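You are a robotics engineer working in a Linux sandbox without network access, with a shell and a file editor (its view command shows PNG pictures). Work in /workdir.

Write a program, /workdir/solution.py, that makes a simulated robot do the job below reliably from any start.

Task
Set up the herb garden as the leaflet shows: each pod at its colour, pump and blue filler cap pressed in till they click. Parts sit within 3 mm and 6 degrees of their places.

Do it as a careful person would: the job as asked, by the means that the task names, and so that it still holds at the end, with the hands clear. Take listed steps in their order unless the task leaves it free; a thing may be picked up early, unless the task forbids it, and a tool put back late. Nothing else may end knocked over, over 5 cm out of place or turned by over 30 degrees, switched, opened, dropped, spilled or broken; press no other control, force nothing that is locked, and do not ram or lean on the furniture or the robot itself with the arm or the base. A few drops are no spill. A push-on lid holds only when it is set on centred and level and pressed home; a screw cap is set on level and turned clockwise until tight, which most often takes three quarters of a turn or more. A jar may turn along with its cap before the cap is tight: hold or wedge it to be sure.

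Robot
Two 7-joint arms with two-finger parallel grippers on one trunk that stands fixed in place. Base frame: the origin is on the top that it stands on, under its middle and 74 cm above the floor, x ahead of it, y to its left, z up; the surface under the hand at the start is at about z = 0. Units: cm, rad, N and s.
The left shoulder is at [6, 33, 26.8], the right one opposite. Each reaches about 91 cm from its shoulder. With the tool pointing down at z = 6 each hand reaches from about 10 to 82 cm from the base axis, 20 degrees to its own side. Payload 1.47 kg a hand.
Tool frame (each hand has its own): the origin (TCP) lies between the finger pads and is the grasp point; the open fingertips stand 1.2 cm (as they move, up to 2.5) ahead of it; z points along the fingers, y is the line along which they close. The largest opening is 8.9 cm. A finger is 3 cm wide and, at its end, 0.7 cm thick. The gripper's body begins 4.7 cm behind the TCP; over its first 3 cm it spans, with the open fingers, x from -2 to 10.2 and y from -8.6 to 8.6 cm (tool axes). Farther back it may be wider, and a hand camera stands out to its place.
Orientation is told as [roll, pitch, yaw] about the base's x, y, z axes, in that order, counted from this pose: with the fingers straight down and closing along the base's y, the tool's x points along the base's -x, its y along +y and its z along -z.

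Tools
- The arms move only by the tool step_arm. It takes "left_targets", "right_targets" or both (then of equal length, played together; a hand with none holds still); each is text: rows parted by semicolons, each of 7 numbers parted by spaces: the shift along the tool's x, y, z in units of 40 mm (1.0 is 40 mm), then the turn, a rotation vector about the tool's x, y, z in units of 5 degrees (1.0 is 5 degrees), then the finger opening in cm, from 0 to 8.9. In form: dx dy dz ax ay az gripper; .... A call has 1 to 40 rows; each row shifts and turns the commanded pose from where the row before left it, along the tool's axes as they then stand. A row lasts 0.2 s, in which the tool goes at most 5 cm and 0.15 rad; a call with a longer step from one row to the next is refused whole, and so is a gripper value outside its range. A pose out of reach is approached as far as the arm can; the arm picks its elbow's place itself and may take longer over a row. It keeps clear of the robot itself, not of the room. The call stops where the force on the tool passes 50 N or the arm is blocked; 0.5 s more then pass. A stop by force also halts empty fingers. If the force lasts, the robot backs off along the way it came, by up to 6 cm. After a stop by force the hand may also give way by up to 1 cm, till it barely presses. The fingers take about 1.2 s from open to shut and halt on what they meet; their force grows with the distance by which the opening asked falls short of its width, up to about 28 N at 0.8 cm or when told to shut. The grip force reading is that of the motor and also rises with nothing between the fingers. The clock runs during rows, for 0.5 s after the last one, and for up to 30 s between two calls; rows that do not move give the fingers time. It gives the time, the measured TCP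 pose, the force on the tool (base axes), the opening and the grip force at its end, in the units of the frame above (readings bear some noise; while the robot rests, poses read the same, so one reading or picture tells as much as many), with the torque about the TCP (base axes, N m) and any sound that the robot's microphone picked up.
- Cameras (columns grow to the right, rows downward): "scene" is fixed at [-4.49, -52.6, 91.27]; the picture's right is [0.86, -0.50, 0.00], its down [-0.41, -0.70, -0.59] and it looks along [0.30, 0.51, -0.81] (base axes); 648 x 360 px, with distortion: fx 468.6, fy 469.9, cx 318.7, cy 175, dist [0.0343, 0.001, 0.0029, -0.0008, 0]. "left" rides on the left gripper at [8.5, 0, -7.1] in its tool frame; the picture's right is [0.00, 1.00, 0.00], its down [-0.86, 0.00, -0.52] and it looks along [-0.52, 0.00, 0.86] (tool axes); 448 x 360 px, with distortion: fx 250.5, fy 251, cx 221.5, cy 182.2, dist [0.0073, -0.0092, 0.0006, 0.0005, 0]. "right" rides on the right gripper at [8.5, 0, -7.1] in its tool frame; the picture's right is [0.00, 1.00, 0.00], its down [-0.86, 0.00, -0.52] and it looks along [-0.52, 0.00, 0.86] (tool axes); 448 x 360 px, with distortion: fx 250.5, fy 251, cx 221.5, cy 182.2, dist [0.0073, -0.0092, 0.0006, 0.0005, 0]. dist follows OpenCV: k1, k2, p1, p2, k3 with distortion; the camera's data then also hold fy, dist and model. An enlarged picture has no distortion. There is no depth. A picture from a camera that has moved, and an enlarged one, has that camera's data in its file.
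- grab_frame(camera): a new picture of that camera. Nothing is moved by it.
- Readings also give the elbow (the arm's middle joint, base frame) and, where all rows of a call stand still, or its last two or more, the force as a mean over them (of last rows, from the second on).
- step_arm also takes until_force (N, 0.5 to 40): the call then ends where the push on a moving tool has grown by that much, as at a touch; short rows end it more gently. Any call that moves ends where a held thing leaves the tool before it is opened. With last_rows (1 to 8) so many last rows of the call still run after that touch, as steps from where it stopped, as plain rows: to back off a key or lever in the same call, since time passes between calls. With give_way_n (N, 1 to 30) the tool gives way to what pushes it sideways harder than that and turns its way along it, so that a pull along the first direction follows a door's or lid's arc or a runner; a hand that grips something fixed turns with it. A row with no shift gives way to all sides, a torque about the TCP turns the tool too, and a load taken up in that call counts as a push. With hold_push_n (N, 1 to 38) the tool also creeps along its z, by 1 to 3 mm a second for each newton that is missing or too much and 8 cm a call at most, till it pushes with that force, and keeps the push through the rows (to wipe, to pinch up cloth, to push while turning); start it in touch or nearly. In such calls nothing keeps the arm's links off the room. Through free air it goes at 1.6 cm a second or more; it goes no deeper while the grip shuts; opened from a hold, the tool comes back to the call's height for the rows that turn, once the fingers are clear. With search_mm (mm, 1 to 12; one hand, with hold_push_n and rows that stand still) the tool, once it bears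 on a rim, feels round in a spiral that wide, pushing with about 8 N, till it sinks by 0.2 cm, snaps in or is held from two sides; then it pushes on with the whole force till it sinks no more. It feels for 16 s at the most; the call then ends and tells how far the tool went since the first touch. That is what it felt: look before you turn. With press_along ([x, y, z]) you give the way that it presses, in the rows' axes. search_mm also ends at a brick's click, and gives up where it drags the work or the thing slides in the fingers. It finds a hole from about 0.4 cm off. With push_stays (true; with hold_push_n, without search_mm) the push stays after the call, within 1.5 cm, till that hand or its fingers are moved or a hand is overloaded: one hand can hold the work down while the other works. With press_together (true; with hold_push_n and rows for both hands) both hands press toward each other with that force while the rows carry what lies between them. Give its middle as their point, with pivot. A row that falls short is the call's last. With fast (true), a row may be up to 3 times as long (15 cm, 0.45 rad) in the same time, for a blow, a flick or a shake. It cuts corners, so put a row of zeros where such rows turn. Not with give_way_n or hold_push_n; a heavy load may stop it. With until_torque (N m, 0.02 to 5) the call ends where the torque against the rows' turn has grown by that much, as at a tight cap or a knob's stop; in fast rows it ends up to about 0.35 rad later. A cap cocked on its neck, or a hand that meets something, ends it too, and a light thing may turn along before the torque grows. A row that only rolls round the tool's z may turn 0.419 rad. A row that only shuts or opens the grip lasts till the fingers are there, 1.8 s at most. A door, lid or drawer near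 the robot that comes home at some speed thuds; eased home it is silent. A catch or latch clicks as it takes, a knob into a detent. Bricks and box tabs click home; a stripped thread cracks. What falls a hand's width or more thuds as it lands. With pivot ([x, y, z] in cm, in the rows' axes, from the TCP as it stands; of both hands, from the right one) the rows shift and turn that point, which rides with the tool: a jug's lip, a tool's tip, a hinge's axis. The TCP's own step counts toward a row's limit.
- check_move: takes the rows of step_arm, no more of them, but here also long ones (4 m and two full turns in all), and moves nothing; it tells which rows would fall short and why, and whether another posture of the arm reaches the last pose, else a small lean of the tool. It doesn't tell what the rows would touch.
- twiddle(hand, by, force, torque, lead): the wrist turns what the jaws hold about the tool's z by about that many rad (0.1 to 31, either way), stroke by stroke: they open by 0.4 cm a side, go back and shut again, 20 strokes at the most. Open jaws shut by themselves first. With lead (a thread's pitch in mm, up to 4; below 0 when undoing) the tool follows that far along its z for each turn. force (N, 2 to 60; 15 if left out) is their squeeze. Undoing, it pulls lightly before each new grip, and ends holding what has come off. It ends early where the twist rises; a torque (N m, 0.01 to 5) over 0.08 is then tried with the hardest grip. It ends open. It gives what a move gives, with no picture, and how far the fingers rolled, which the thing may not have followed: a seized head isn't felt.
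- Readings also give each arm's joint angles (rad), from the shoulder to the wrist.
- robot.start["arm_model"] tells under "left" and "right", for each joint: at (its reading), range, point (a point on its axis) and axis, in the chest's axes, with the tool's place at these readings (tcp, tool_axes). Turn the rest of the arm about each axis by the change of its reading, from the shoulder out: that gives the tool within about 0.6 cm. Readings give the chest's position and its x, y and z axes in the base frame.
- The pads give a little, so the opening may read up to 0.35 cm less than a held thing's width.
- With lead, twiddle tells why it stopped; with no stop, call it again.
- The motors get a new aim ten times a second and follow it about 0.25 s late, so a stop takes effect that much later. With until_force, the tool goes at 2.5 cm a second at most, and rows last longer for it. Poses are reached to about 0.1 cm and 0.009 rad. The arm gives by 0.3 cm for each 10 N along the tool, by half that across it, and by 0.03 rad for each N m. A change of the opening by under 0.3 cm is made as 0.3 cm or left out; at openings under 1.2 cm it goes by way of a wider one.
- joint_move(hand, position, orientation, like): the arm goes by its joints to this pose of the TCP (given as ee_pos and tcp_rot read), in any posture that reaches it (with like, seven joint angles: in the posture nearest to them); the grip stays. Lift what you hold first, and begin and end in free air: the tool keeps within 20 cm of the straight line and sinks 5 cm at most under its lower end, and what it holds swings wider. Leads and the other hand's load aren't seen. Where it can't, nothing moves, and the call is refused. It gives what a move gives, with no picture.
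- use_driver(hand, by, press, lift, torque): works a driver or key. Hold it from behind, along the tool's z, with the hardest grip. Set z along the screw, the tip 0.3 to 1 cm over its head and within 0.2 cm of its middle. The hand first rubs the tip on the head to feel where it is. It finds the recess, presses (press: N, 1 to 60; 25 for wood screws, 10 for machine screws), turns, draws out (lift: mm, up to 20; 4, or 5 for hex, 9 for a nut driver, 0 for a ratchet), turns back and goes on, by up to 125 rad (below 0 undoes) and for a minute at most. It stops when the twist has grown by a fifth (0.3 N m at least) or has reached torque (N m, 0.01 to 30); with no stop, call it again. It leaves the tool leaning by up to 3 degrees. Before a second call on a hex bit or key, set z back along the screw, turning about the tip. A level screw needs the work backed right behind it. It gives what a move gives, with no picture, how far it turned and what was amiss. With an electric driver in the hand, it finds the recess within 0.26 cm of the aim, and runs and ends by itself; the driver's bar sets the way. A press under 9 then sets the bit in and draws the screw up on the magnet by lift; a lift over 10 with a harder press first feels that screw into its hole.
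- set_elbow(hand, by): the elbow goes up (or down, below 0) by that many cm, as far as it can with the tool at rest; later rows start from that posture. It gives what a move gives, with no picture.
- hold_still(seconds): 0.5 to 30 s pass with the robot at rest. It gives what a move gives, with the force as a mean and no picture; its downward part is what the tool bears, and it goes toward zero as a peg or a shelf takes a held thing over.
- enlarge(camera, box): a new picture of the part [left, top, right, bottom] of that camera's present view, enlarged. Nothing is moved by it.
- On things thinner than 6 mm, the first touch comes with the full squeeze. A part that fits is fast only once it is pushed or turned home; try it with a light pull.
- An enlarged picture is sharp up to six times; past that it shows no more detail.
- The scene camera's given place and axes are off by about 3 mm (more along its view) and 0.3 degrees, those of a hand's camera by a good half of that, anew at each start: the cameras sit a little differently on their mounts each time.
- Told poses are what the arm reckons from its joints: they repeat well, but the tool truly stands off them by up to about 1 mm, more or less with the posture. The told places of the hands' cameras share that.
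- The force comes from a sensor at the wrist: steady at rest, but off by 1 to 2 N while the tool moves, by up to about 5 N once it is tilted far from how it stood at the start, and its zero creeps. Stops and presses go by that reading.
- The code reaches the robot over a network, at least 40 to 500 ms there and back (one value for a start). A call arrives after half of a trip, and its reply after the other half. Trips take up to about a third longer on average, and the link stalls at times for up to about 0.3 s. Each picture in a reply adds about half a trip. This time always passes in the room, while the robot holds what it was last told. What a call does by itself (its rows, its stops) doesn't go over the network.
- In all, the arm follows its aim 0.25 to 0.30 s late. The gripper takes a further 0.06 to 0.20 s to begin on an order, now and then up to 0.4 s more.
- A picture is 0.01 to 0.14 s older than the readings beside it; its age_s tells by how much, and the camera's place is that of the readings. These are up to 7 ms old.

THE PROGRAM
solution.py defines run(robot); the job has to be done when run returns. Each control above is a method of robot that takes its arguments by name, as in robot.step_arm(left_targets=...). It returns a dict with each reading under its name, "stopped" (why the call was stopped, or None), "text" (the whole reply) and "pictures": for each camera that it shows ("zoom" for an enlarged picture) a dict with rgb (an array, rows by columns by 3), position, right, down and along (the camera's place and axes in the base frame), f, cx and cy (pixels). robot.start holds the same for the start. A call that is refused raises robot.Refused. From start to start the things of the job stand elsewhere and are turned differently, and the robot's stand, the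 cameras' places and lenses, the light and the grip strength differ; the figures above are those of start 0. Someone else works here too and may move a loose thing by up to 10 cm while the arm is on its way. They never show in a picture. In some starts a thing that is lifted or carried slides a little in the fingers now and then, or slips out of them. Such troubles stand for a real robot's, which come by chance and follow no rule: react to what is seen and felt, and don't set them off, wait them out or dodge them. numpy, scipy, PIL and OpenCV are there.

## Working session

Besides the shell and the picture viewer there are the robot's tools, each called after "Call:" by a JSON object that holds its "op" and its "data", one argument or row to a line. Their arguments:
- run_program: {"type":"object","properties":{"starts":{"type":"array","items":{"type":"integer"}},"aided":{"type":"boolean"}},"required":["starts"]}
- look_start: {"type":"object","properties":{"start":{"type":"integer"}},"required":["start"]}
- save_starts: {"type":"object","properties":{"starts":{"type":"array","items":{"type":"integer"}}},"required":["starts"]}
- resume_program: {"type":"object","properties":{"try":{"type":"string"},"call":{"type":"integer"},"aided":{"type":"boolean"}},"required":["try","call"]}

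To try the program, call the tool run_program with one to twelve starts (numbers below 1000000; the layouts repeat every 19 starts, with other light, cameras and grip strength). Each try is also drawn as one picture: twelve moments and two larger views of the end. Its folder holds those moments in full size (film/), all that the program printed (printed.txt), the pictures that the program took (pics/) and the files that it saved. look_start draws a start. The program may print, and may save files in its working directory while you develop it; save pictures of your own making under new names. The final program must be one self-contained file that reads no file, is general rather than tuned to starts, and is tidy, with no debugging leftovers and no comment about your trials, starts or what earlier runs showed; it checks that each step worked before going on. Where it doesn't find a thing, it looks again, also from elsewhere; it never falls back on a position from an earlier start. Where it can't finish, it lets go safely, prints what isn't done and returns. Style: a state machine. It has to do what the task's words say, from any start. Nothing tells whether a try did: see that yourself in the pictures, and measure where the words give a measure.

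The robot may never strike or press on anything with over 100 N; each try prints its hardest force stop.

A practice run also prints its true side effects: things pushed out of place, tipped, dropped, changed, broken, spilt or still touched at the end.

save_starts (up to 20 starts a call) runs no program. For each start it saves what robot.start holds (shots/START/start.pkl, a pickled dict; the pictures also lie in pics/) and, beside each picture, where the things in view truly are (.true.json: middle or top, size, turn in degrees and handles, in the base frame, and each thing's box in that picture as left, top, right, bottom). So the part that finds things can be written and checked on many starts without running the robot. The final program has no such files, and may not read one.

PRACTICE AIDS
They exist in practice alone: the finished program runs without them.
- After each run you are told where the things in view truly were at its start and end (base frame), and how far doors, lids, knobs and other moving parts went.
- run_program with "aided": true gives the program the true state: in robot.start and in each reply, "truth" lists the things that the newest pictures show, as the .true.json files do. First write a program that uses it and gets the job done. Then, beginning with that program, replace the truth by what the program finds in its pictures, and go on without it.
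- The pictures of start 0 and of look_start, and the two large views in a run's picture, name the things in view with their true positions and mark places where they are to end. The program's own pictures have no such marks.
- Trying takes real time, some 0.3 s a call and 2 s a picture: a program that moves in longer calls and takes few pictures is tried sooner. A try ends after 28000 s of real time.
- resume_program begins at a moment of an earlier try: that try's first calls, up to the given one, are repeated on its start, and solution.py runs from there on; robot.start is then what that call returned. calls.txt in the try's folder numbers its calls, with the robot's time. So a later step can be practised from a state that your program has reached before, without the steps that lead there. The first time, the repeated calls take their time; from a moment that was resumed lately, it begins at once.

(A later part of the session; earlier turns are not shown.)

```bash
cd /workdir/dev; cat src/a_geom.py src/b_arm.py
```

```text
import collections
import contextlib
import enum
import functools
import heapq
import itertools

import cv2
import numpy as np
from scipy.spatial.transform import Rotation


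# ---------------------------------------------------------------- geometry

UP = np.array([0.0, 0.0, 1.0])
TOOL_DOWN = np.diag([-1.0, 1.0, -1.0])


def unit(v):
    return v / np.maximum(np.linalg.norm(v, axis=-1, keepdims=True), 1e-9)


def wrap(angle):
    return (angle + np.pi) % (2 * np.pi) - np.pi


def turn(vector):
    return Rotation.from_rotvec(vector).as_matrix()


def turn_vector(matrix):
    return Rotation.from_matrix(matrix).as_rotvec()


def turn_between(a, b):
    """The smallest rotation that takes direction a to direction b."""
    axis = np.cross(a, b)
    return turn(unit(axis) * np.arctan2(np.linalg.norm(axis), a @ b))


def frame(position=(0, 0, 0), axes=np.eye(3)):
    pose = np.eye(4)
    pose[:3, :3], pose[:3, 3] = axes, position
    return pose


def upright(position, yaw=0.0):
    return frame(position, turn(UP * yaw))


def shifted(pose, shift):
    return frame(shift) @ pose


def carry(pose, points):
    return np.asarray(points, float) @ pose[:3, :3].T + pose[:3, 3]


inverse = np.linalg.inv


def split(axes):
    """Yaw and lean (a level rotation vector, applied after the yaw) of a frame."""
    lean = turn_between(UP, axes[:, 2])
    level = lean.T @ axes
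    return np.arctan2(level[1, 0], level[0, 0]), turn_vector(lean)


def tilt_of(pose):
    return np.arccos(np.clip(pose[2, 2], -1, 1))


def tool_axes(yaw, pitch=0.0, roll=0.0):
    """Axes of a downward tool; a positive pitch lifts its camera's side."""
    return Rotation.from_euler("xyz", [roll, pitch, yaw]).as_matrix() @ TOOL_DOWN


def apart(a, b):
    """The distance and the angle between two poses."""
    return np.linalg.norm(a[:3, 3] - b[:3, 3]), np.arccos(np.clip(((a[:3, :3] * b[:3, :3]).sum() - 1) / 2, -1, 1))


def levelled(pose):
    return upright(pose[:3, 3], split(pose[:3, :3])[0])


# ---------------------------------------------------------------- the arms

OPEN = 8.9
TOUCH = 5.0
HIGH = 33.0


class Trouble(Exception):
    """A step did not go as planned; it may be tried again."""


class Arm:
    """Moves one hand along straight lines and keeps its last readings."""

    def __init__(self, robot, side):
        self.robot, self.side = robot, side
        self.base = np.array(robot.start["arm_model"][side]["point"][0]) * [1, 1, 0]
        self.outward = np.sign(self.base[1])
        self.opening = OPEN
        self.read(robot.start)

    def read(self, reply):
        self.reply = reply
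        self.pose = frame(reply[self.side + "_ee_pos"], tool_axes(*reply[self.side + "_tcp_rot"][::-1]))
        self.gap = reply[self.side + "_finger_gap"]
        self.force = np.array(reply[self.side + "_force"])
        _, _, self.wound, _, _, _, self.wrist = reply[self.side + "_joint angles"]
        return reply

    def bearing(self, position):
        x, y = (position - self.base)[:2]
        return np.arctan2(y, x)

    def twist(self, pose):
        """The wrist's turn at a pose: 0 with the camera pointing away from the arm's base."""
        yaw, _ = split(pose[:3, :3] @ TOOL_DOWN)
        return wrap(yaw - self.bearing(carry(pose, [0, 0, -24])) - np.pi)

    def swing(self, start, goal):
        """Poses from start to goal that go round the arm's base and turn the hand the way its wrist allows."""
        (yaw0, lean0), (yaw1, lean1) = split(start[:3, :3] @ TOOL_DOWN), split(goal[:3, :3] @ TOOL_DOWN)
        polar0, polar1 = (np.array([np.linalg.norm((pose[:3, 3] - self.base)[:2]), self.bearing(pose[:3, 3]), pose[2, 3]])
                          for pose in (start, goal))
        twist = self.twist(start)
        if np.allclose(start[:3, :3], self.pose[:3, :3], atol=0.3):
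            twist = self.outward * self.wrist + wrap(twist - self.outward * self.wrist)
        sweep = self.twist(goal) - twist + polar1[1] - polar0[1]
        sweep += wrap(yaw1 - yaw0 - sweep)
        count = int(max(abs(sweep) / 0.5, np.linalg.norm(lean1 - lean0) / 0.4, apart(start, goal)[0] / 7)) + 1
        way = []
        for share in np.arange(1, count + 1) / count:
            radius, bearing, z = polar0 + share * (polar1 - polar0)
            way.append(frame(self.base + [radius * np.cos(bearing), radius * np.sin(bearing), z],
                             turn(lean0 + share * (lean1 - lean0)) @ tool_axes(yaw0 + share * sweep)))
        return way

    def rows(self, way, stride, angle):
        rows, here = [], self.pose
        for goal in way:
            shift, spin = goal[:3, 3] - here[:3, 3], turn_vector(here[:3, :3].T @ goal[:3, :3])
            count = int(max(np.linalg.norm(shift) / stride, np.linalg.norm(spin) / angle)) + 1
            for k in range(count):
                axes = here[:3, :3] @ turn(spin * k / count)
                row = [*(axes.T @ shift / count / 4), *(np.degrees(spin) / count / 5), self.opening]
                rows.append(" ".join(f"{v:.5f}" for v in row))
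            here = goal
        return rows

    def send(self, rows, **options):
        for k in range(0, len(rows), 40):
            reply = self.read(self.robot.step_arm(**{self.side + "_targets": ";".join(rows[k:k + 40])}, **options))
            if reply["stopped"]:
                break
        return reply

    def reaches(self, way):
        try:
            reply = self.robot.check_move(**{self.side + "_targets": ";".join(self.rows(way, 200, 3))})
        except self.robot.Refused:
            return False
        return "fall short" not in reply["text"]

    def follow(self, way, stride=4.0, **options):
        return self.send(self.rows(way, stride, 0.14), **options)

    def go(self, way, stride=4.0, **options):
        """Follow a way that has to be free."""
        stopped = self.follow(way, stride, **options)["stopped"]
        distance, angle = apart(self.pose, way[-1])
        if stopped or distance > 1.5 or angle > 0.08:
            raise Trouble(f"the {self.side} hand did not get through ({stopped or 'out of reach'})")

    def feel_way(self, pose):
        """Go to a pose among the things: slowly, stopping at a touch, and closely."""
        self.go([pose], 0.5, until_force=TOUCH)
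        self.correct(pose)

    def correct(self, pose):
        for _ in range(2):
            distance, angle = apart(self.pose, pose)
            if distance > 0.08 or angle > 0.006:
                self.go([pose])

    def unwind(self):
        """Rise and go back to the posture with the elbow on top, if the upper arm has rolled far out of it."""
        if abs(self.wound) < 1.1:
            return
        self.follow([frame([*self.pose[:2, 3], HIGH], self.pose[:3, :3])])
        bearing, twist = np.clip(self.bearing(self.pose[:3, 3]), -0.8, 0.8), np.clip(self.twist(self.pose), -1.5, 1.5)
        with contextlib.suppress(self.robot.Refused):
            self.read(self.robot.joint_move(
                hand=self.side, position=carry(upright(self.base, bearing), [30, 0, HIGH]).tolist(),
                orientation=[0.0, 0.0, float(wrap(bearing + np.pi + twist))],
                like=[float(angle) for angle in (-self.outward * bearing, -0.5, 0, 2.1, 0, 1.5, self.outward * twist)]))

    def rest(self, count=1):
        return [f"0 0 0 0 0 0 {self.opening:.3f}"] * count

    def set_opening(self, opening):
        self.opening = float(np.clip(opening, 0, OPEN))
        return self.send(self.rest())
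```

```bash
cd /workdir/dev; cat src/c_shapes.py
```

```text
# ---------------------------------------------------------------- shapes of the things

MOST_PLANES = 14


def span(half, middle=0.0):
    return middle - half, middle + half


def grid(xs, ys, zs):
    return np.stack(np.meshgrid(xs, ys, zs, indexing="ij"), 3).reshape(-1, 3).astype(float)


def spaced(a, b, step):
    count = max(int(np.linalg.norm(np.subtract(b, a)) / step), 2)
    return np.linspace(a, b, 2 * count + 1)[1::2]


def circle(radius, z, count, centre=(0, 0)):
    angles = np.arange(count) * 2 * np.pi / count
    return np.stack([centre[0] + radius * np.cos(angles), centre[1] + radius * np.sin(angles), np.full(count, z)], 1)


def corners(points):
    return grid(*zip(points.min(0), points.max(0)))


def heights(planes, points):
    """How far the points are outside the solids' faces: an array of faces by solids by points."""
    faces = planes.transpose(1, 0, 2).reshape(-1, 4).astype(np.float32)
    return (faces[:, :3] @ points.T.astype(np.float32) + faces[:, 3:]).reshape(MOST_PLANES, len(planes), len(points))


class Shape:
    """A thing as convex solids, with the edges, the colours and the ribs that a camera sees on it."""

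    def __init__(self, step=0.3, clear=False):
        self.step, self.clear = step, clear
        self.planes = np.zeros((0, MOST_PLANES, 4))
        self.skin = np.zeros((0, 3))
        self.hulls = []
        self.points, self.tangents, self.on_ring = np.zeros((0, 3)), np.zeros((0, 3)), np.zeros(0, bool)
        self.patches, self.ribs = {}, None

    def solid(self, planes, skin, hull):
        padding = np.tile(planes[-1], (MOST_PLANES - len(planes), 1))
        self.planes = np.concatenate([self.planes, [np.vstack([planes, padding])]])
        self.skin = np.vstack([self.skin, skin])
        if hull is not None:
            self.hulls.append(hull)
        return self

    def box(self, xs, ys, zs, bevel=0.0, outline=True):
        low, high = np.array([xs, ys, zs], float).T
        planes = np.vstack([np.c_[np.eye(3), -high], np.c_[-np.eye(3), low]])
        counts = np.ceil((high - low) / (2.5 * self.step)).astype(int) + 1
        points = grid(*map(np.linspace, low, high, counts))
        skin = points[(np.isclose(points, low) | np.isclose(points, high)).any(1)]
        signs = np.array(list(itertools.product((-1, 1), repeat=3)))
        ball = unit(np.array([p for p in itertools.product((0, 1), repeat=3) if any(p)], float))
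        hull = (low + high) / 2 + signs[:, None] * ((high - low) / 2 - bevel + bevel * ball)
        return self.solid(planes, skin, hull.reshape(-1, 3) if outline else None)

    def turned(self, profile, centre=(0, 0), outline=True):
        """A convex solid of revolution through the (radius, z) pairs of the profile."""
        radii, heights = np.array(profile, float).T
        slope = (radii[-1] - radii[0]) / (heights[-1] - heights[0]) if len(profile) == 2 else 0.0
        foot = radii[0] if len(profile) == 2 else radii.max()
        sides = circle(1, -slope, MOST_PLANES - 2)
        offsets = slope * heights[0] - 0.97 * foot - sides[:, :2] @ centre
        planes = np.vstack([np.c_[sides, offsets], [0, 0, 1, -heights[-1]], [0, 0, -1, heights[0]]])
        skin = [circle(np.interp(z, heights, radii), z, 16, centre) for z in np.linspace(heights[0], heights[-1], 4)]
        hull = np.vstack([circle(r, z, 36, centre) for r, z in profile])
        return self.solid(planes, np.vstack(skin), hull if outline else None)

    def edge(self, points, tangents, on_ring=False):
        self.points, self.on_ring = np.vstack([self.points, points]), np.append(self.on_ring, np.full(len(points), on_ring))
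        self.tangents = np.vstack([self.tangents, unit(np.broadcast_to(tangents, np.shape(points)))])
        return self

    def line(self, a, b, step=None):
        return self.edge(spaced(a, b, step or self.step), np.subtract(b, a))

    def rectangle(self, xs, ys, z, step=None):
        corners = [(xs[0], ys[0], z), (xs[1], ys[0], z), (xs[1], ys[1], z), (xs[0], ys[1], z)]
        for a, b in zip(corners, corners[1:] + corners[:1]):
            self.line(a, b, step)
        return self

    def ring(self, radius, z, centre=(0, 0), step=None):
        count = max(int(2 * np.pi * radius / (step or self.step)), 8)
        return self.edge(circle(radius, z, count, centre), np.cross(UP, circle(1, 0, count)), on_ring=True)

    def patch(self, colour, points):
        self.patches[colour] = np.vstack([self.patches.get(colour, np.zeros((0, 3))), points])
        return self

    def fill(self, other, pose=np.eye(4)):
        """Take in the solids of another shape."""
        self.planes = np.concatenate([self.planes, other.planes @ inverse(pose)])
        return self

    def add(self, other, pose=np.eye(4)):
        self.fill(other, pose)
        self.skin = np.vstack([self.skin, carry(pose, other.skin)])
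        self.hulls += [carry(pose, hull) for hull in other.hulls]
        self.edge(carry(pose, other.points), other.tangents @ pose[:3, :3].T)
        for colour, points in other.patches.items():
            self.patch(colour, carry(pose, points))
        return self

    def near(self, points, reach):
        """The solids that may come within reach of what the points enclose."""
        return self.planes[heights(self.planes, points).min(2).max(0) < reach]

    def distances(self, points, reach):
        """How near the points come to each solid that is within reach; below 0 inside it."""
        gaps = heights(self.near(corners(points), reach), points).max(0).min(1)
        return gaps[gaps < reach]

    def hides(self, points, eye, margin):
        """Which points the solids, grown by the margin, hide from the eye."""
        if self.clear or not len(self.planes) or not len(points):
            return np.zeros(len(points), bool)
        if len(points) > 2000:
            return np.concatenate([self.hides(half, eye, margin) for half in np.array_split(points, 2)])
        planes = self.near(np.vstack([corners(points), eye]), margin) if len(self.planes) > 8 else self.planes
        start = heights(planes, points) - margin
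        slope = heights(planes, eye[None]) - margin - start
        crossing = -start / np.where(slope == 0, 1e-9, slope)
        enters = np.where(slope < 0, crossing, 0).max(0, initial=0)
        leaves = np.where(slope >= 0, crossing, 1).min(0, initial=1)
        return (enters < leaves).any(0)


BOARD_TOP = 0.8
TANK_TOP = 7.2
SEAT = (0.0, 1.8, 0.7)
PUMP_TOP = 4.05
SOCKET_Y = 6.2
TENON = 2.4
POST_LENGTH = 14.4
DECK_TOP = 0.4
HOLES = {"green": (-8.7, -1.6), "purple": (-2.9, -1.6), "yellow": (2.9, -1.6), "red": (8.7, -1.6)}
FILLER = (8.7, 2.7)
HANDLE_Y = 2.4
BASKET = 2.7
FLANGE_TOP = 3.66
PLUG = 0.58
CAP_TOP = 1.92
LAMP_Y = -7.76
HOOD_TOP = 2.9
POST_HOLDER = (8.1, -2.5, BOARD_TOP)
HOOD_TO_BOARD = (0, 2.8, 0)
DECK_TO_BOARD = (0, -8.0, 0)
POD_HOLDERS = (-10.5, -4.9, 0.7, 6.3)
POD_ROW = 7.5
LEAFLET_LEAN = frame([0, 0, 0.6], turn(UP * -np.pi / 2) @ turn([np.radians(60), 0, 0]))


def tank_shape():
    """Origin under the middle of the trough; the post's socket is toward +y."""
    shape = Shape(0.8)
    for side in (-1, 1):
        shape.box(span(12), span(0.2, side * 4.8), (0, TANK_TOP), outline=False)
        shape.box(span(0.2, side * 11.8), span(5), (0, TANK_TOP), outline=False)
        shape.box(span(2.47), span(0.2, SEAT[1] + side * 1.67), (0, 1.4), outline=False)
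        shape.box(span(0.2, side * 2.27), span(1.87, SEAT[1]), (0, 1.4), outline=False)
    shape.box(span(12), span(5), (0, 0.6), outline=False)
    shape.box(span(1.7), span(1.2, SOCKET_Y), (0, TANK_TOP), outline=False)
    shape.hulls.append(Shape().box(span(12), span(5), (0, TANK_TOP), bevel=0.1).hulls[0])
    shape.rectangle(span(12), span(5), TANK_TOP).rectangle(span(11.62), span(4.62), TANK_TOP)
    shape.rectangle(span(1.7), span(1.2, SOCKET_Y), TANK_TOP, 0.3)
    shape.rectangle(span(1.14), span(0.64, SOCKET_Y), TANK_TOP, 0.2)
    for z in (0.6, 1.4):
        shape.rectangle(span(2.47), span(1.87, SEAT[1]), z, 0.4).rectangle(span(2.07), span(1.47, SEAT[1]), z, 0.4)
    shape.patch("white", grid(np.linspace(-11, 11, 8), (-4.8, 4.8), TANK_TOP))
    return shape.patch("white", grid((-1.4, -0.5, 0.5, 1.4), (5.3, 7.1), TANK_TOP))


def pump_shape():
    shape = Shape().box(span(2), span(1.4), (0, PUMP_TOP), outline=False)
    shape.rectangle(span(2), span(1.4), 0).rectangle(span(2), span(1.4), PUMP_TOP)
    shape.turned([(0.28, PUMP_TOP), (0.28, 5.2)]).ring(0.5, 4.25, step=0.2)
    for x, y, _ in grid((-2, 2), (-1.4, 1.4), 0):
        shape.line((x, y, 0), (x, y, PUMP_TOP))
    for x, y, _ in grid(np.add.outer(np.linspace(-1.2, 1.2, 7), (-0.08, 0.08)).ravel(), (-1.4, 1.4), 0):
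        shape.line((x, y, 1.2), (x, y, 3.0), 0.9)
    shape.patch("grey", grid((-1.6, 0, 1.6), (-1.41, 1.41), (0.5, 3.6)))
    shape.patch("grey", grid((-2.01, 2.01), (-0.8, 0.8), (0.8, 2.2, 3.6)))
    shape.patch("grey", grid((-1.5, 1.5), (-0.8, 0.8), (-0.01, PUMP_TOP + 0.01)))
    return shape.patch("blue", np.vstack([circle(0.29, 4.5, 6), circle(0.29, 4.9, 6), circle(0.4, 4.26, 6)]))


def deck_shape():
    """Origin on the underside of the plate, where it meets the tank's rim."""
    shape = Shape(0.6).box(span(12), span(5), (0, DECK_TOP))
    shape.box(span(11.5), span(4.5), (-0.7, 0), outline=False)
    shape.box(span(2.8), span(0.6, HANDLE_Y), (DECK_TOP, 2.8), outline=False)
    shape.ring(1.0, DECK_TOP, FILLER, 0.3)
    for colour, (x, y) in HOLES.items():
        shape.ring(2.08, DECK_TOP, (x, y), 0.4).ring(1.63, DECK_TOP, (x, y), 0.4)
        shape.rectangle(span(2.3, x), (-4.92, -3.76), DECK_TOP)
        shape.patch(colour, circle(1.83, DECK_TOP, 10, (x, y)))
    return shape.patch("grey", grid((-11, -8, -5, 5, 6.5, 11), (1.5, 4.2), DECK_TOP))


def pod_shape(colour):
    shape = Shape().turned([(1.06, 0), (1.55, BASKET)]).turned([(2, BASKET), (2, FLANGE_TOP)]).ring(2, FLANGE_TOP)
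    shape.turned([(1.46, FLANGE_TOP), (1.46, 4.3)]).ring(1.46, 4.3).ring(1.23, 4.3)
    return shape.patch(colour, np.vstack([circle(1.8, 3.71, 12), circle(1.38, 4.31, 8), circle(2.0, 3.2, 12)]))


def cone_shape():
    shape = Shape().turned([(0.81, 0), (1.2, 4.4)]).ring(0.3, 4.4).ring(1.18, 4.4)
    return shape.patch("peat", np.vstack([circle(0.75, 4.41, 8), circle(1.14, 3.5, 8), circle(1.0, 2.0, 8), circle(0.88, 0.6, 8)]))


def dome_shape():
    shape = Shape(clear=True).turned([(1.97, 0), (1.97, 1.9), (1.75, 2.5), (1.19, 2.9), (0.3, 3.0)])
    shape.ring(1.74, 0, step=0.5).ring(1.88, 2.19, step=0.5)
    return shape.patch("glass", np.vstack([circle(1.2, 2.7, 10), circle(0.6, 2.2, 6), circle(1.2, 1.2, 10)]))


def cap_shape():
    shape = Shape(0.2).turned([(0.76, 0), (0.92, 0.2), (0.92, PLUG)]).turned([(1.41, PLUG), (1.41, 1.8), (1.35, CAP_TOP)])
    shape.ring(1.36, CAP_TOP, step=0.4)
    shape.ribs = Shape(0.3).fill(shape)
    for way in circle(1, 0, 40):
        shape.ribs.line(1.41 * way + 0.75 * UP, 1.41 * way + 1.7 * UP).line(0.4 * way + CAP_TOP * UP, 1.2 * way + CAP_TOP * UP)
    return shape.patch("blue", np.vstack([circle(0.8, 1.93, 8), circle(1.42, 1.3, 12), circle(0.6, -0.01, 6)]))


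def post_shape():
    shape = Shape(0.25).box(span(1.4), span(0.9), (2.47, POST_LENGTH - 2.47), bevel=0.2)
    for x, y, _ in grid((-1.36, 1.36), (-0.86, 0.86), 0):
        shape.line((x, y, 2.6), (x, y, POST_LENGTH - 2.6), 0.4)
    for end, inward in ((0, 1), (POST_LENGTH, -1)):
        tip, chamfer, shoulder = end + inward * np.array([0, 0.385, 2.52])
        shape.box(span(1.06), span(0.49), sorted((tip, chamfer)), outline=False).rectangle(span(1.06), span(0.49), tip)
        shape.box(span(1.11), span(0.55), sorted((chamfer, shoulder))).rectangle(span(1.11), span(0.55), chamfer)
        shape.rectangle(span(1.35), span(0.85), shoulder)
    shape.patch("grey", grid((-0.6, 0.6), (-0.56, 0.56), (1.2, POST_LENGTH - 1.2)))
    return shape.patch("grey", grid((-0.6, 0, 0.6), 0, POST_LENGTH + 0.01))


def hood_shape():
    """Origin under the middle of its socket; the lamp lies toward -y."""
    shape = Shape(0.5).box(span(10), span(2.08, LAMP_Y), (0, 1.5), bevel=0.35)
    shape.box(span(1.3), (LAMP_Y + 1.9, -1.1), (0, 1.48), bevel=0.15).box(span(1.64), span(1.14), (0, HOOD_TOP), bevel=0.1)
    for x in np.multiply.outer((-1, 1), np.add.outer(3.5 + 0.7 * np.arange(8), (-0.1, 0.1))).ravel():
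        shape.line((x, LAMP_Y - 1.2, 1.5), (x, LAMP_Y + 1.2, 1.5), 1.2)
    shape.rectangle(span(1.59), span(1.09), HOOD_TOP, 0.4)
    shape.patch("white", grid((-9.3, -2, 0, 2, 9.3), (LAMP_Y - 1, LAMP_Y + 1), 1.51))
    return shape.patch("white", np.vstack([grid(0, (-5, -3), 1.49), grid((-1, 1), 0, 2.91)]))


def pod_board_shape():
    """The board with the holders for the pods, the cones and the cap."""
    shape = Shape(1.0).box(span(13.45), span(11.45), (0, BOARD_TOP))
    holders = [((x, y), radius, top) for x in POD_HOLDERS for y, radius, top in ((POD_ROW, 1.95, 3.6), (0, 1.35, 2.4))]
    for centre, radius, top in holders + [((11, -3.8), 1.35, 1.5)]:
        shape.turned([(radius, BOARD_TOP), (radius, top)], centre, outline=False).ring(radius - 0.4, top, centre, 0.5)
    return shape.patch("board", grid(np.linspace(-12.6, 12.6, 7), (-10.6, -3.5, 3.5, 10.6), BOARD_TOP))


def lamp_board_shape():
    """The board with the rests for the deck and the hood, and the holder for the post."""
    shape = Shape(1.0).box(span(13.45), span(13.45), (0, BOARD_TOP))
    shape.box(span(1.7, POST_HOLDER[0]), span(1.2, POST_HOLDER[1]), (BOARD_TOP, 3.2))
    for x in (-5.8, 5.8):
        shape.box(span(0.4, x), (4.5, 11.5), (BOARD_TOP, 1.7), outline=False)
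        shape.box(span(0.4, x * 1.17), (-13, -8.2), (BOARD_TOP, 1.5), outline=False)
    return shape.patch("board", grid((-12.6, 12.6), np.linspace(-12.6, 12.6, 7), BOARD_TOP))


def leaflet_shape():
    """Origin under the middle of its lower edge; it leans back toward +x."""
    sheet = Shape(1.5).box(span(21), (0, 29.7), (-0.5, 0), outline=False).rectangle(span(21), (0, 29.7), 0)
    for y in (9.5, 18.3):
        sheet.line((-20, y, 0), (20, y, 0))
    for x, low, high in ((-20.1, 1, 27), (-10.05, 1, 27), (0, 9.5, 27), (5.05, 1, 9.5), (10.05, 9.5, 27), (20.1, 1, 27)):
        sheet.line((x, low, 0), (x, high, 0), 1.0)
    sheet.patch("white", np.vstack([grid(np.linspace(-20.5, 20.5, 12), (0.4, 9), 0), grid((-20.5, 20.5), (3, 6, 12, 15), 0)]))
    return Shape(1.5).add(sheet, LEAFLET_LEAN).box((8, 16), span(21), (0, 13), outline=False)


def stand_shape(bases):
    """The robot's own feet: those of its arms and that of the camera mast between them."""
    shape = Shape(1.0).box((-15, 7), span(5.5), (0, 24), outline=False)
    for base in bases:
        shape.turned([(6.6, 0), (6.6, 1.5)], base[:2], outline=False).turned([(4.8, 0), (4.8, 30)], base[:2], outline=False)
    return shape


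def finger_outline(gap, pivot):
    """The edges of the open fingers that the hand's camera sees against the table."""
    shape = Shape(0.1)
    shape.skin = pivot[None]
    for line in (((1.066, -0.009, 1.075), (-0.934, -0.009, 1.075)), ((-1.335, -0.007, 0.62), (-1.335, -0.007, -2.38)),
                 ((1.538, 0.3, 1.144), (1.538, 0.6, 1.144)), ((1.534, 0.8, 0.91), (1.534, 0.8, 0.21)),
                 ((1.635, 0.81, -0.98), (1.635, 0.81, -2.28))):
        for side in (-1, 1):
            ends = np.add(line, [0, gap / 2, 0]) * [1, side, 1]
            shape.line(*ends, min(0.1, np.linalg.norm(ends[1] - ends[0]) / 8))
    return shape


def finger_tip(gap):
    """How far the fingertips stand ahead of the TCP; the linkage draws them back as it opens."""
    return np.interp(gap, (0, 2, 4, 6, 7.5, 8.9), (2.5, 2.55, 2.45, 2.15, 1.75, 1.2))


@functools.cache
def fingers_shape(gap):
    shape, tip = Shape(0.2), finger_tip(gap)
    for side in (-1, 1):
        for half_width, inner, outer, low, high in ((1.5, 0, 0.7, 3.7, 0), (1.5, 0.7, 1.4, 5, 1.1),
                                                    (1.3, 0, 2.2, 6, 4), (0.8, 0, 4.6, 8.5, 5.5)):
            ys = sorted((side * (gap / 2 + inner), side * (gap / 2 + outer)))
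            shape.box(span(half_width), ys, (tip - low, tip - high), outline=False)
    return shape


@functools.cache
def hand_skin(gap):
    """Points on the fingers, the gripper's body, its camera and the wrist, in the tool's frame."""
    body = Shape(0.45).box(span(2.7), span(5.6), (-9, -4.4)).box(span(5.3), span(5.6), (-15.5, -8.7))
    body.box((7.2, 11), span(1.8), (-10, -6)).box((3, 8), span(1), (-13, -8.6)).turned([(5.8, -30), (5.8, -15.5)])
    return np.vstack([fingers_shape(gap).skin, body.skin])
```

```bash
cd /workdir/dev; cat src/d_vision.py
```

```text
# ---------------------------------------------------------------- seeing

# Ranges of warmth (log red/blue), greenness (log green over the other two) and brightness.
COLOURS = {
    "green": ((-0.3, 0.42), (0.12, 2), (15, 255)),
    "purple": ((-0.6, 0.28), (-2, -0.11), (12, 255)),
    "yellow": ((0.36, 3), (0.11, 2), (25, 255)),
    "red": ((0.33, 3), (-2, -0.13), (15, 255)),
    "blue": ((-3, -0.25), (-0.2, 0.6), (8, 255)),
    "white": ((-0.2, 0.27), (-0.08, 0.08), (105, 300)),
    "glass": ((-0.2, 0.24), (-0.01, 0.13), (45, 300)),
    "grey": ((-0.22, 0.2), (-0.08, 0.08), (-50, 190)),
    "peat": ((0.15, 0.8), (-0.12, 0.03), (-50, 92)),
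    "table": ((0.17, 0.8), (-0.03, 0.08), (15, 230)),
    "board": ((0.2, 0.58), (0.0, 0.12), (70, 300)),
}
COLOUR_SOFTNESS = (0.04, 0.015, 7.0)
ANGLE_BINS = 12


def sample(image, pixels):
    pixels = pixels.astype(np.float32).reshape(-1, pixels.shape[-2], 2)
    return cv2.remap(image, pixels, None, cv2.INTER_LINEAR)


def white_balance(rgb):
    """Gains that take the cast out of a picture of the table, whose least warm things are white or grey."""
    pixels = rgb[::4, ::4].reshape(-1, 3).astype(float)
    logs = np.log(pixels[(pixels.mean(1) > 70) & (pixels.max(1) < 250)] + 8)
    warmth = logs[:, 0] - logs[:, 2]
    coolest = logs[warmth <= np.percentile(warmth, 15)]
    cast = np.median(coolest - coolest.mean(1, keepdims=True), 0) - [0.02, 0.0, -0.02]
    return np.exp(-cast)


class View:
    """A picture without distortion, the place it was taken from, and what stood in its way."""

    def __init__(self, rgb, camera, focal, centre, blockers):
        self.rgb, self.camera, self.focal, self.centre = rgb, camera, focal, np.array(centre)
        self.hand = self.blockers = blockers
        self.eye = camera[:3, 3]
        self.size = np.array(rgb.shape[1::-1])
        self.likeness = {}
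        lab = cv2.GaussianBlur(cv2.cvtColor(rgb.astype(np.float32) / 255, cv2.COLOR_RGB2Lab), (0, 0), 0.9)
        gain = 50 / (cv2.GaussianBlur(lab[..., :1], (0, 0), 4)[..., None] + 15) * [1, 1.6, 1.6]
        dx, dy = (cv2.Sobel(lab, cv2.CV_32F, *order) / 8 * gain for order in ((1, 0), (0, 1)))
        self.structure = np.stack([(dx * dx).sum(2), (dx * dy).sum(2), (dy * dy).sum(2)], 2).astype(np.float32)
        self.grain = 0.5 + 1.5 * np.sqrt(np.percentile(self.structure[..., 0] + self.structure[..., 2], 35))

    def reduced(self, factor):
        level = round(4 * np.log2(max(factor, 1)))
        return self.at_level(level) if level else self

    @functools.lru_cache(maxsize=6)
    def at_level(self, level):
        size = np.round(self.size / 2 ** (level / 4)).astype(int)
        scale = size / self.size
        return View(cv2.resize(self.rgb, tuple(size), interpolation=cv2.INTER_AREA), self.camera,
                    self.focal * scale.mean(), (self.centre + 0.5) * scale - 0.5, self.hand)

    def layers(self, colours, corner, size):
        """A part of the picture as maps of its edges, one for each direction, and of the colours."""
        structure, *likeness = (cv2.warpAffine(layer, np.c_[np.eye(2), -corner], tuple(size), flags=cv2.INTER_NEAREST)
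                                for layer in (self.structure, *map(self.colour, colours)))
        normals = circle(1, 0, 2 * ANGLE_BINS)[:ANGLE_BINS].tolist()
        return np.array([self.clearness(self.edge_strength(structure, x, y) / 2) for x, y, _ in normals] + likeness, np.float32)

    def project(self, points):
        local = (points - self.eye) @ self.camera[:3, :3]
        depth = np.maximum(local[..., 2:], 1e-3)
        return self.centre + self.focal * local[..., :2] / depth, depth[..., 0]

    def point_at(self, pixels, z):
        rays = (pixels - self.centre) / self.focal @ self.camera[:3, :2].T + self.camera[:3, 2]
        return self.eye + rays * (z - self.eye[2]) / np.minimum(rays[..., 2:], -1e-3)

    def shows(self, points):
        pixels, _ = self.project(points)
        shown = ((pixels > 2) & (pixels < self.size - 3)).all(1)
        nearer = points[shown] + 0.4 * unit(self.eye - points[shown])
        shown[shown] = ~self.blockers.hides(nearer, self.eye, 0.06)
        return shown

    def colour(self, name):
        """How well each pixel matches a colour, from 0 to 1."""
        if name not in self.likeness:
            smooth = cv2.GaussianBlur(self.rgb.astype(np.float32), (0, 0), 0.8)
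            red, green, blue = np.moveaxis(np.log(smooth + 8), 2, 0)
            like = 1.0
            for value, (low, high), soft in zip((red - blue, green - (red + blue) / 2, smooth.mean(2)),
                                                COLOURS[name], COLOUR_SOFTNESS):
                like = like * (0.5 + 0.5 * np.tanh(np.minimum(value - low, high - value) / soft / 2))
            self.likeness[name] = like.astype(np.float32)
        return self.likeness[name]

    def edge_strength(self, structure, nx, ny):
        """How strongly the picture changes along a normal and not across it."""
        xx, xy, yy = np.moveaxis(structure, -1, 0)
        along = np.maximum(xx * nx * nx + 2 * xy * nx * ny + yy * ny * ny, 0)
        return np.maximum(np.sqrt(along) - np.sqrt(np.maximum(xx + yy - along, 0)), 0)

    def clearness(self, strength):
        return strength ** 2 / (strength ** 2 + self.grain ** 2)


def edges_seen(shape, pose, view):
    """Points on the shape's lines and outlines that it turns to the camera, with their normals in the picture."""
    eye = carry(inverse(pose), view.eye)
    edge_on = shape.on_ring & (np.abs(unit(eye - shape.points)[:, 2]) < 0.3)
    points, tangents = [shape.points[~edge_on]], [shape.tangents[~edge_on]]
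    for hull in shape.hulls:
        pixels, _ = view.project(carry(pose, hull))
        loop = hull[cv2.convexHull(pixels.astype(np.float32), returnPoints=False)[:, 0]]
        sides = np.roll(loop, -1, 0) - loop
        lengths = np.linalg.norm(sides, axis=1)
        ends = np.cumsum(lengths)
        marks = np.arange(shape.step / 2, ends[-1], shape.step)
        k = np.searchsorted(ends, marks)
        points.append(loop[k] + sides[k] * (1 - (ends[k] - marks) / lengths[k])[:, None])
        tangents.append(unit(sides[k]))
    points, tangents = np.vstack(points), np.vstack(tangents)
    facing = ~shape.hides(points, eye, -0.07)
    points, tangents = carry(pose, points[facing]), tangents[facing] @ pose[:3, :3].T
    pixels, depth = view.project(points)
    along = (view.project(points + 0.01 * tangents)[0] - pixels) * depth[:, None] / view.focal / 0.01
    keep = np.linalg.norm(along, axis=1) > 0.25
    return points[keep], unit(along[keep][:, ::-1] * [1, -1])


def patches_seen(shape, pose, view):
    eye = carry(inverse(pose), view.eye)
    return {colour: carry(pose, points[~shape.hides(points, eye, -0.07)]) for colour, points in shape.patches.items()}


def match(shape, poses, view, reach, count):
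    """Slide the shape, from each pose, up to reach cm over the picture; return the best placings."""
    pixel_size = np.linalg.norm(poses[0][:3, 3] - view.eye) / view.focal
    small = view.reduced(max(0.45 * shape.step, 0.14) / pixel_size)
    margin = int(reach / pixel_size * small.focal / view.focal) + 1
    outline = small.project(np.vstack([carry(pose, corners(shape.skin)) for pose in poses]))[0]
    low = np.maximum(outline.min(0) - 2, -margin).astype(int) - margin
    size = np.maximum(np.minimum(outline.max(0) + 3, small.size + margin).astype(int) + margin - low, 2 * margin + 1)
    windows = np.lib.stride_tricks.sliding_window_view(small.layers(shape.patches, low, size), (2 * margin + 1,) * 2, axis=(1, 2))

    def mean_over(points, layer):
        corner = np.round(small.project(points)[0]).astype(int) - margin - low
        inside = ((corner >= 0) & (corner < size - 2 * margin)).all(1)
        layer = np.broadcast_to(layer, len(points))
        return windows[layer[inside], corner[inside, 1], corner[inside, 0]].sum(0) / max(len(points), 1)

    found = []
    for pose in poses:
        points, normals = edges_seen(shape, pose, small)
        bins = np.round(np.arctan2(normals[:, 1], normals[:, 0]) / np.pi * ANGLE_BINS).astype(int) % ANGLE_BINS
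        score = mean_over(points, bins)
        for k, points in enumerate(patches_seen(shape, pose, small).values()):
            score = score + 0.5 * mean_over(points, ANGLE_BINS + k) / len(shape.patches)
        row, column = np.unravel_index(score.argmax(), score.shape)
        middle = carry(pose, shape.skin.mean(0))
        moved = small.point_at(small.project(middle)[0] + [column - margin, row - margin], middle[2])
        found.append((score[row, column], shifted(pose, moved - middle)))
    return [pose for _, pose in sorted(found, key=lambda pair: -pair[0])[:count]]


def edge_offsets(shape, pose, view, spread):
    """For each visible edge point: where it is, how it bears on the picture, how far off an edge lies, how surely."""
    points, normals = edges_seen(shape, pose, view)
    shown = view.shows(points)
    points, normals = points[shown], normals[shown]
    if not len(points):
        return points, points, np.zeros(0), np.zeros(0)
    pixels, depth = view.project(points)
    pixel_size = depth[:, None] / view.focal
    spread = np.maximum(spread, 0.8 * pixel_size)
    reach = int(np.median(2.5 * spread / pixel_size)) + 2
    steps = np.arange(-reach, reach + 1)
    structure = sample(view.structure, pixels[:, None] + steps[:, None] * normals[:, None])
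    strength = view.edge_strength(structure, normals[:, :1], normals[:, 1:])
    before, here, after = strength[:, :-2], strength[:, 1:-1], strength[:, 2:]
    peaks = (here > before) & (here >= after)
    offsets = (steps[1:-1] + peaks * (after - before) / np.maximum(4 * here - 2 * before - 2 * after, 1e-6)) * pixel_size
    weights = peaks * view.clearness(here) * np.exp(-0.5 * (offsets / spread) ** 2)
    pulls = weights * np.sqrt(here) + 1e-9
    slant = ((pixels - view.centre) * normals).sum(1) / view.focal
    bearing = np.c_[normals, -slant] @ view.camera[:3, :3].T
    return points, bearing, (pulls * offsets).sum(1) / pulls.sum(1), weights.max(1)


def refine(shape, pose, views, doubt, axes=np.eye(3), spreads=(0.25, 0.15, 0.1, 0.06, 0.04, 0.03)):
    """Pull the pose onto the edges in the views. doubt: how far it may shift (cm) and turn (rad) along the axes."""
    local_middle = shape.skin.mean(0)
    basis = np.kron(np.eye(2), axes)
    stiffness = basis @ np.diag(1 / np.square(doubt)) @ basis.T
    start = pose
    for spread in np.repeat(spreads, 2):
        middle = carry(pose, local_middle)
        gone = np.r_[middle - carry(start, local_middle), turn_vector(pose[:3, :3] @ start[:3, :3].T)]
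        normal, pull = stiffness.copy(), -stiffness @ gone
        for view in views:
            points, bearing, offsets, weights = edge_offsets(shape, pose, view, spread)
            jacobian = np.c_[bearing, np.cross(points - middle, bearing)]
            weights = weights * min(1, 40 / max(len(points), 1)) / (0.03 + 0.3 * spread) ** 2
            normal += jacobian.T @ (jacobian * weights[:, None])
            pull += jacobian.T @ (offsets * weights)
        step = np.linalg.solve(normal, pull)
        pose = frame(middle + step[:3], turn(step[3:])) @ frame(-middle) @ pose
    return pose


def rate(shape, pose, views):
    """The share of the visible edges that the views bear out, and how well the colours agree."""
    edges = np.concatenate([edge_offsets(shape, pose, view, 0.06)[3] for view in views])
    colours = {}
    for view in views:
        for colour, points in patches_seen(shape, pose, view).items():
            points = points[view.shows(points)]
            if len(points):
                colours.setdefault(colour, []).extend(sample(view.colour(colour), view.project(points)[0])[0])
    return edges.sum() / max(len(edges), 20), np.mean([np.mean(v) for v in colours.values()] or [0])


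def ribs_agree(shape, pose, views):
    """How well the streaks in the views run along the shape's ribs: 1 if all do, 0.5 if they run any way."""
    along, everyway = 0.5, 1.0
    for view in views:
        points, normals = edges_seen(shape.ribs, pose, view)
        local, eye = carry(inverse(pose), points), carry(inverse(pose), view.eye)
        shown = view.shows(points) & ~shape.hides(local + unit(eye - local), eye, 0.5)
        if shown.any():
            (xx, xy, yy), (nx, ny) = sample(view.structure, view.project(points[shown])[0])[0].T, normals[shown].T
            scale = xx + yy + (view.grain / 2) ** 2
            along += ((xx * nx * nx + 2 * xy * nx * ny + yy * ny * ny) / scale).sum()
            everyway += ((xx + yy) / scale).sum()
    return along / everyway


def colour_around(shape, pose, view, colour):
    """How well the colour matches at places just outside the shape's outline."""
    pixels, depth = view.project(carry(pose, shape.skin))
    middle = pixels.mean(0)
    ways = circle(1, 0, 20)[:, :2]
    around = pixels[((pixels - middle) @ ways.T).argmax(0)] + ways * 0.5 * view.focal / depth.mean()
    around = around[view.shows(view.point_at(around, pose[2, 3]))]
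    return sample(view.colour(colour), around)[0] if len(around) else np.zeros(0)


def share_shown(shape, pose, view):
    return view.shows(edges_seen(shape, pose, view)[0]).mean()


def camera_of(picture):
    axes = np.array([picture["right"], picture["down"], picture["along"]], float).T
    return frame(picture["position"], Rotation.from_matrix(axes).as_matrix())


class Eye:
    """A hand's camera. Its first wide view tells it how it sits on the hand and what is white."""

    def __init__(self, arm):
        picture = arm.robot.start["pictures"][arm.side]
        self.arm, self.gains = arm, None
        self.mount = self.told_mount = inverse(arm.pose) @ camera_of(picture)
        self.focal, self.centre = picture["f"], np.array([picture["cx"], picture["cy"]])
        self.size = np.array(picture["rgb"].shape[1::-1])

    def enlarge(self, low, high):
        box = [int(v) for v in (*low, *high)]
        picture = self.arm.robot.enlarge(camera=self.arm.side, box=box)["pictures"]["zoom"]
        self.arm.pose = camera_of(picture) @ inverse(self.told_mount)
        return picture["rgb"].astype(np.float32), picture["f"], np.array([picture["cx"], picture["cy"]]) - 0.5

    def view(self, rgb, focal, centre):
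        fingers = Shape().fill(fingers_shape(round(self.arm.gap, 1)), self.arm.pose)
        return View(np.clip(rgb * self.gains, 0, 255).astype(np.uint8), self.arm.pose @ self.mount, focal, centre, fingers)

    def close_view(self, points, margin):
        """An enlarged view of the points, with a margin in cm around them."""
        local = carry(inverse(self.arm.pose @ self.mount), points)
        depth = np.maximum(local[:, 2:], 4)
        low = np.maximum((self.centre + self.focal * (local[:, :2] - margin) / depth).min(0), 0)
        high = np.minimum((self.centre + self.focal * (local[:, :2] + margin) / depth).max(0), self.size)
        half = self.size / 2 * np.clip(((high - low) / self.size).max(), 0.2, 1)
        middle = np.clip((low + high) / 2, half, self.size - half)
        return self.view(*self.enlarge(middle - half, middle + half))

    def wide_view(self):
        """The whole field at twice the sharpness, put together from its four quarters."""
        focal, centre, tile = 2 * self.focal, 2 * self.centre, self.size // 2 + 4
        whole = np.zeros((*2 * self.size[::-1], 3), np.float32)
        for corner in itertools.product(*zip((0, 0), self.size - tile)):
            rgb, tile_focal, tile_centre = self.enlarge(corner, corner + tile)
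            scale, part = focal / tile_focal, np.zeros_like(whole)
            cv2.warpAffine(rgb + 1, np.c_[scale * np.eye(2), centre - scale * tile_centre], tuple(2 * self.size), part,
                           cv2.INTER_CUBIC, cv2.BORDER_TRANSPARENT)
            shared = (part[..., 0] > 0) & (whole[..., 0] > 0)
            if shared.any():
                part *= whole[shared].sum(0) / part[shared].sum(0)
            whole = np.where(part > 0, part, whole)
        if self.gains is None:
            self.gains = white_balance(whole)
            self.take_bearings(self.view(whole, focal, centre))
        return self.view(whole, focal, centre)

    def take_bearings(self, view):
        view.blockers = Shape()
        seen = refine(finger_outline(self.arm.gap, self.mount[:3, 3]), self.arm.pose, [view],
                      (0.12, 0.12, 0.3, 0.003, 0.003, 0.003), view.camera[:3, :3], (0.25, 0.15, 0.08, 0.04, 0.02))
        self.mount = inverse(seen) @ view.camera
```

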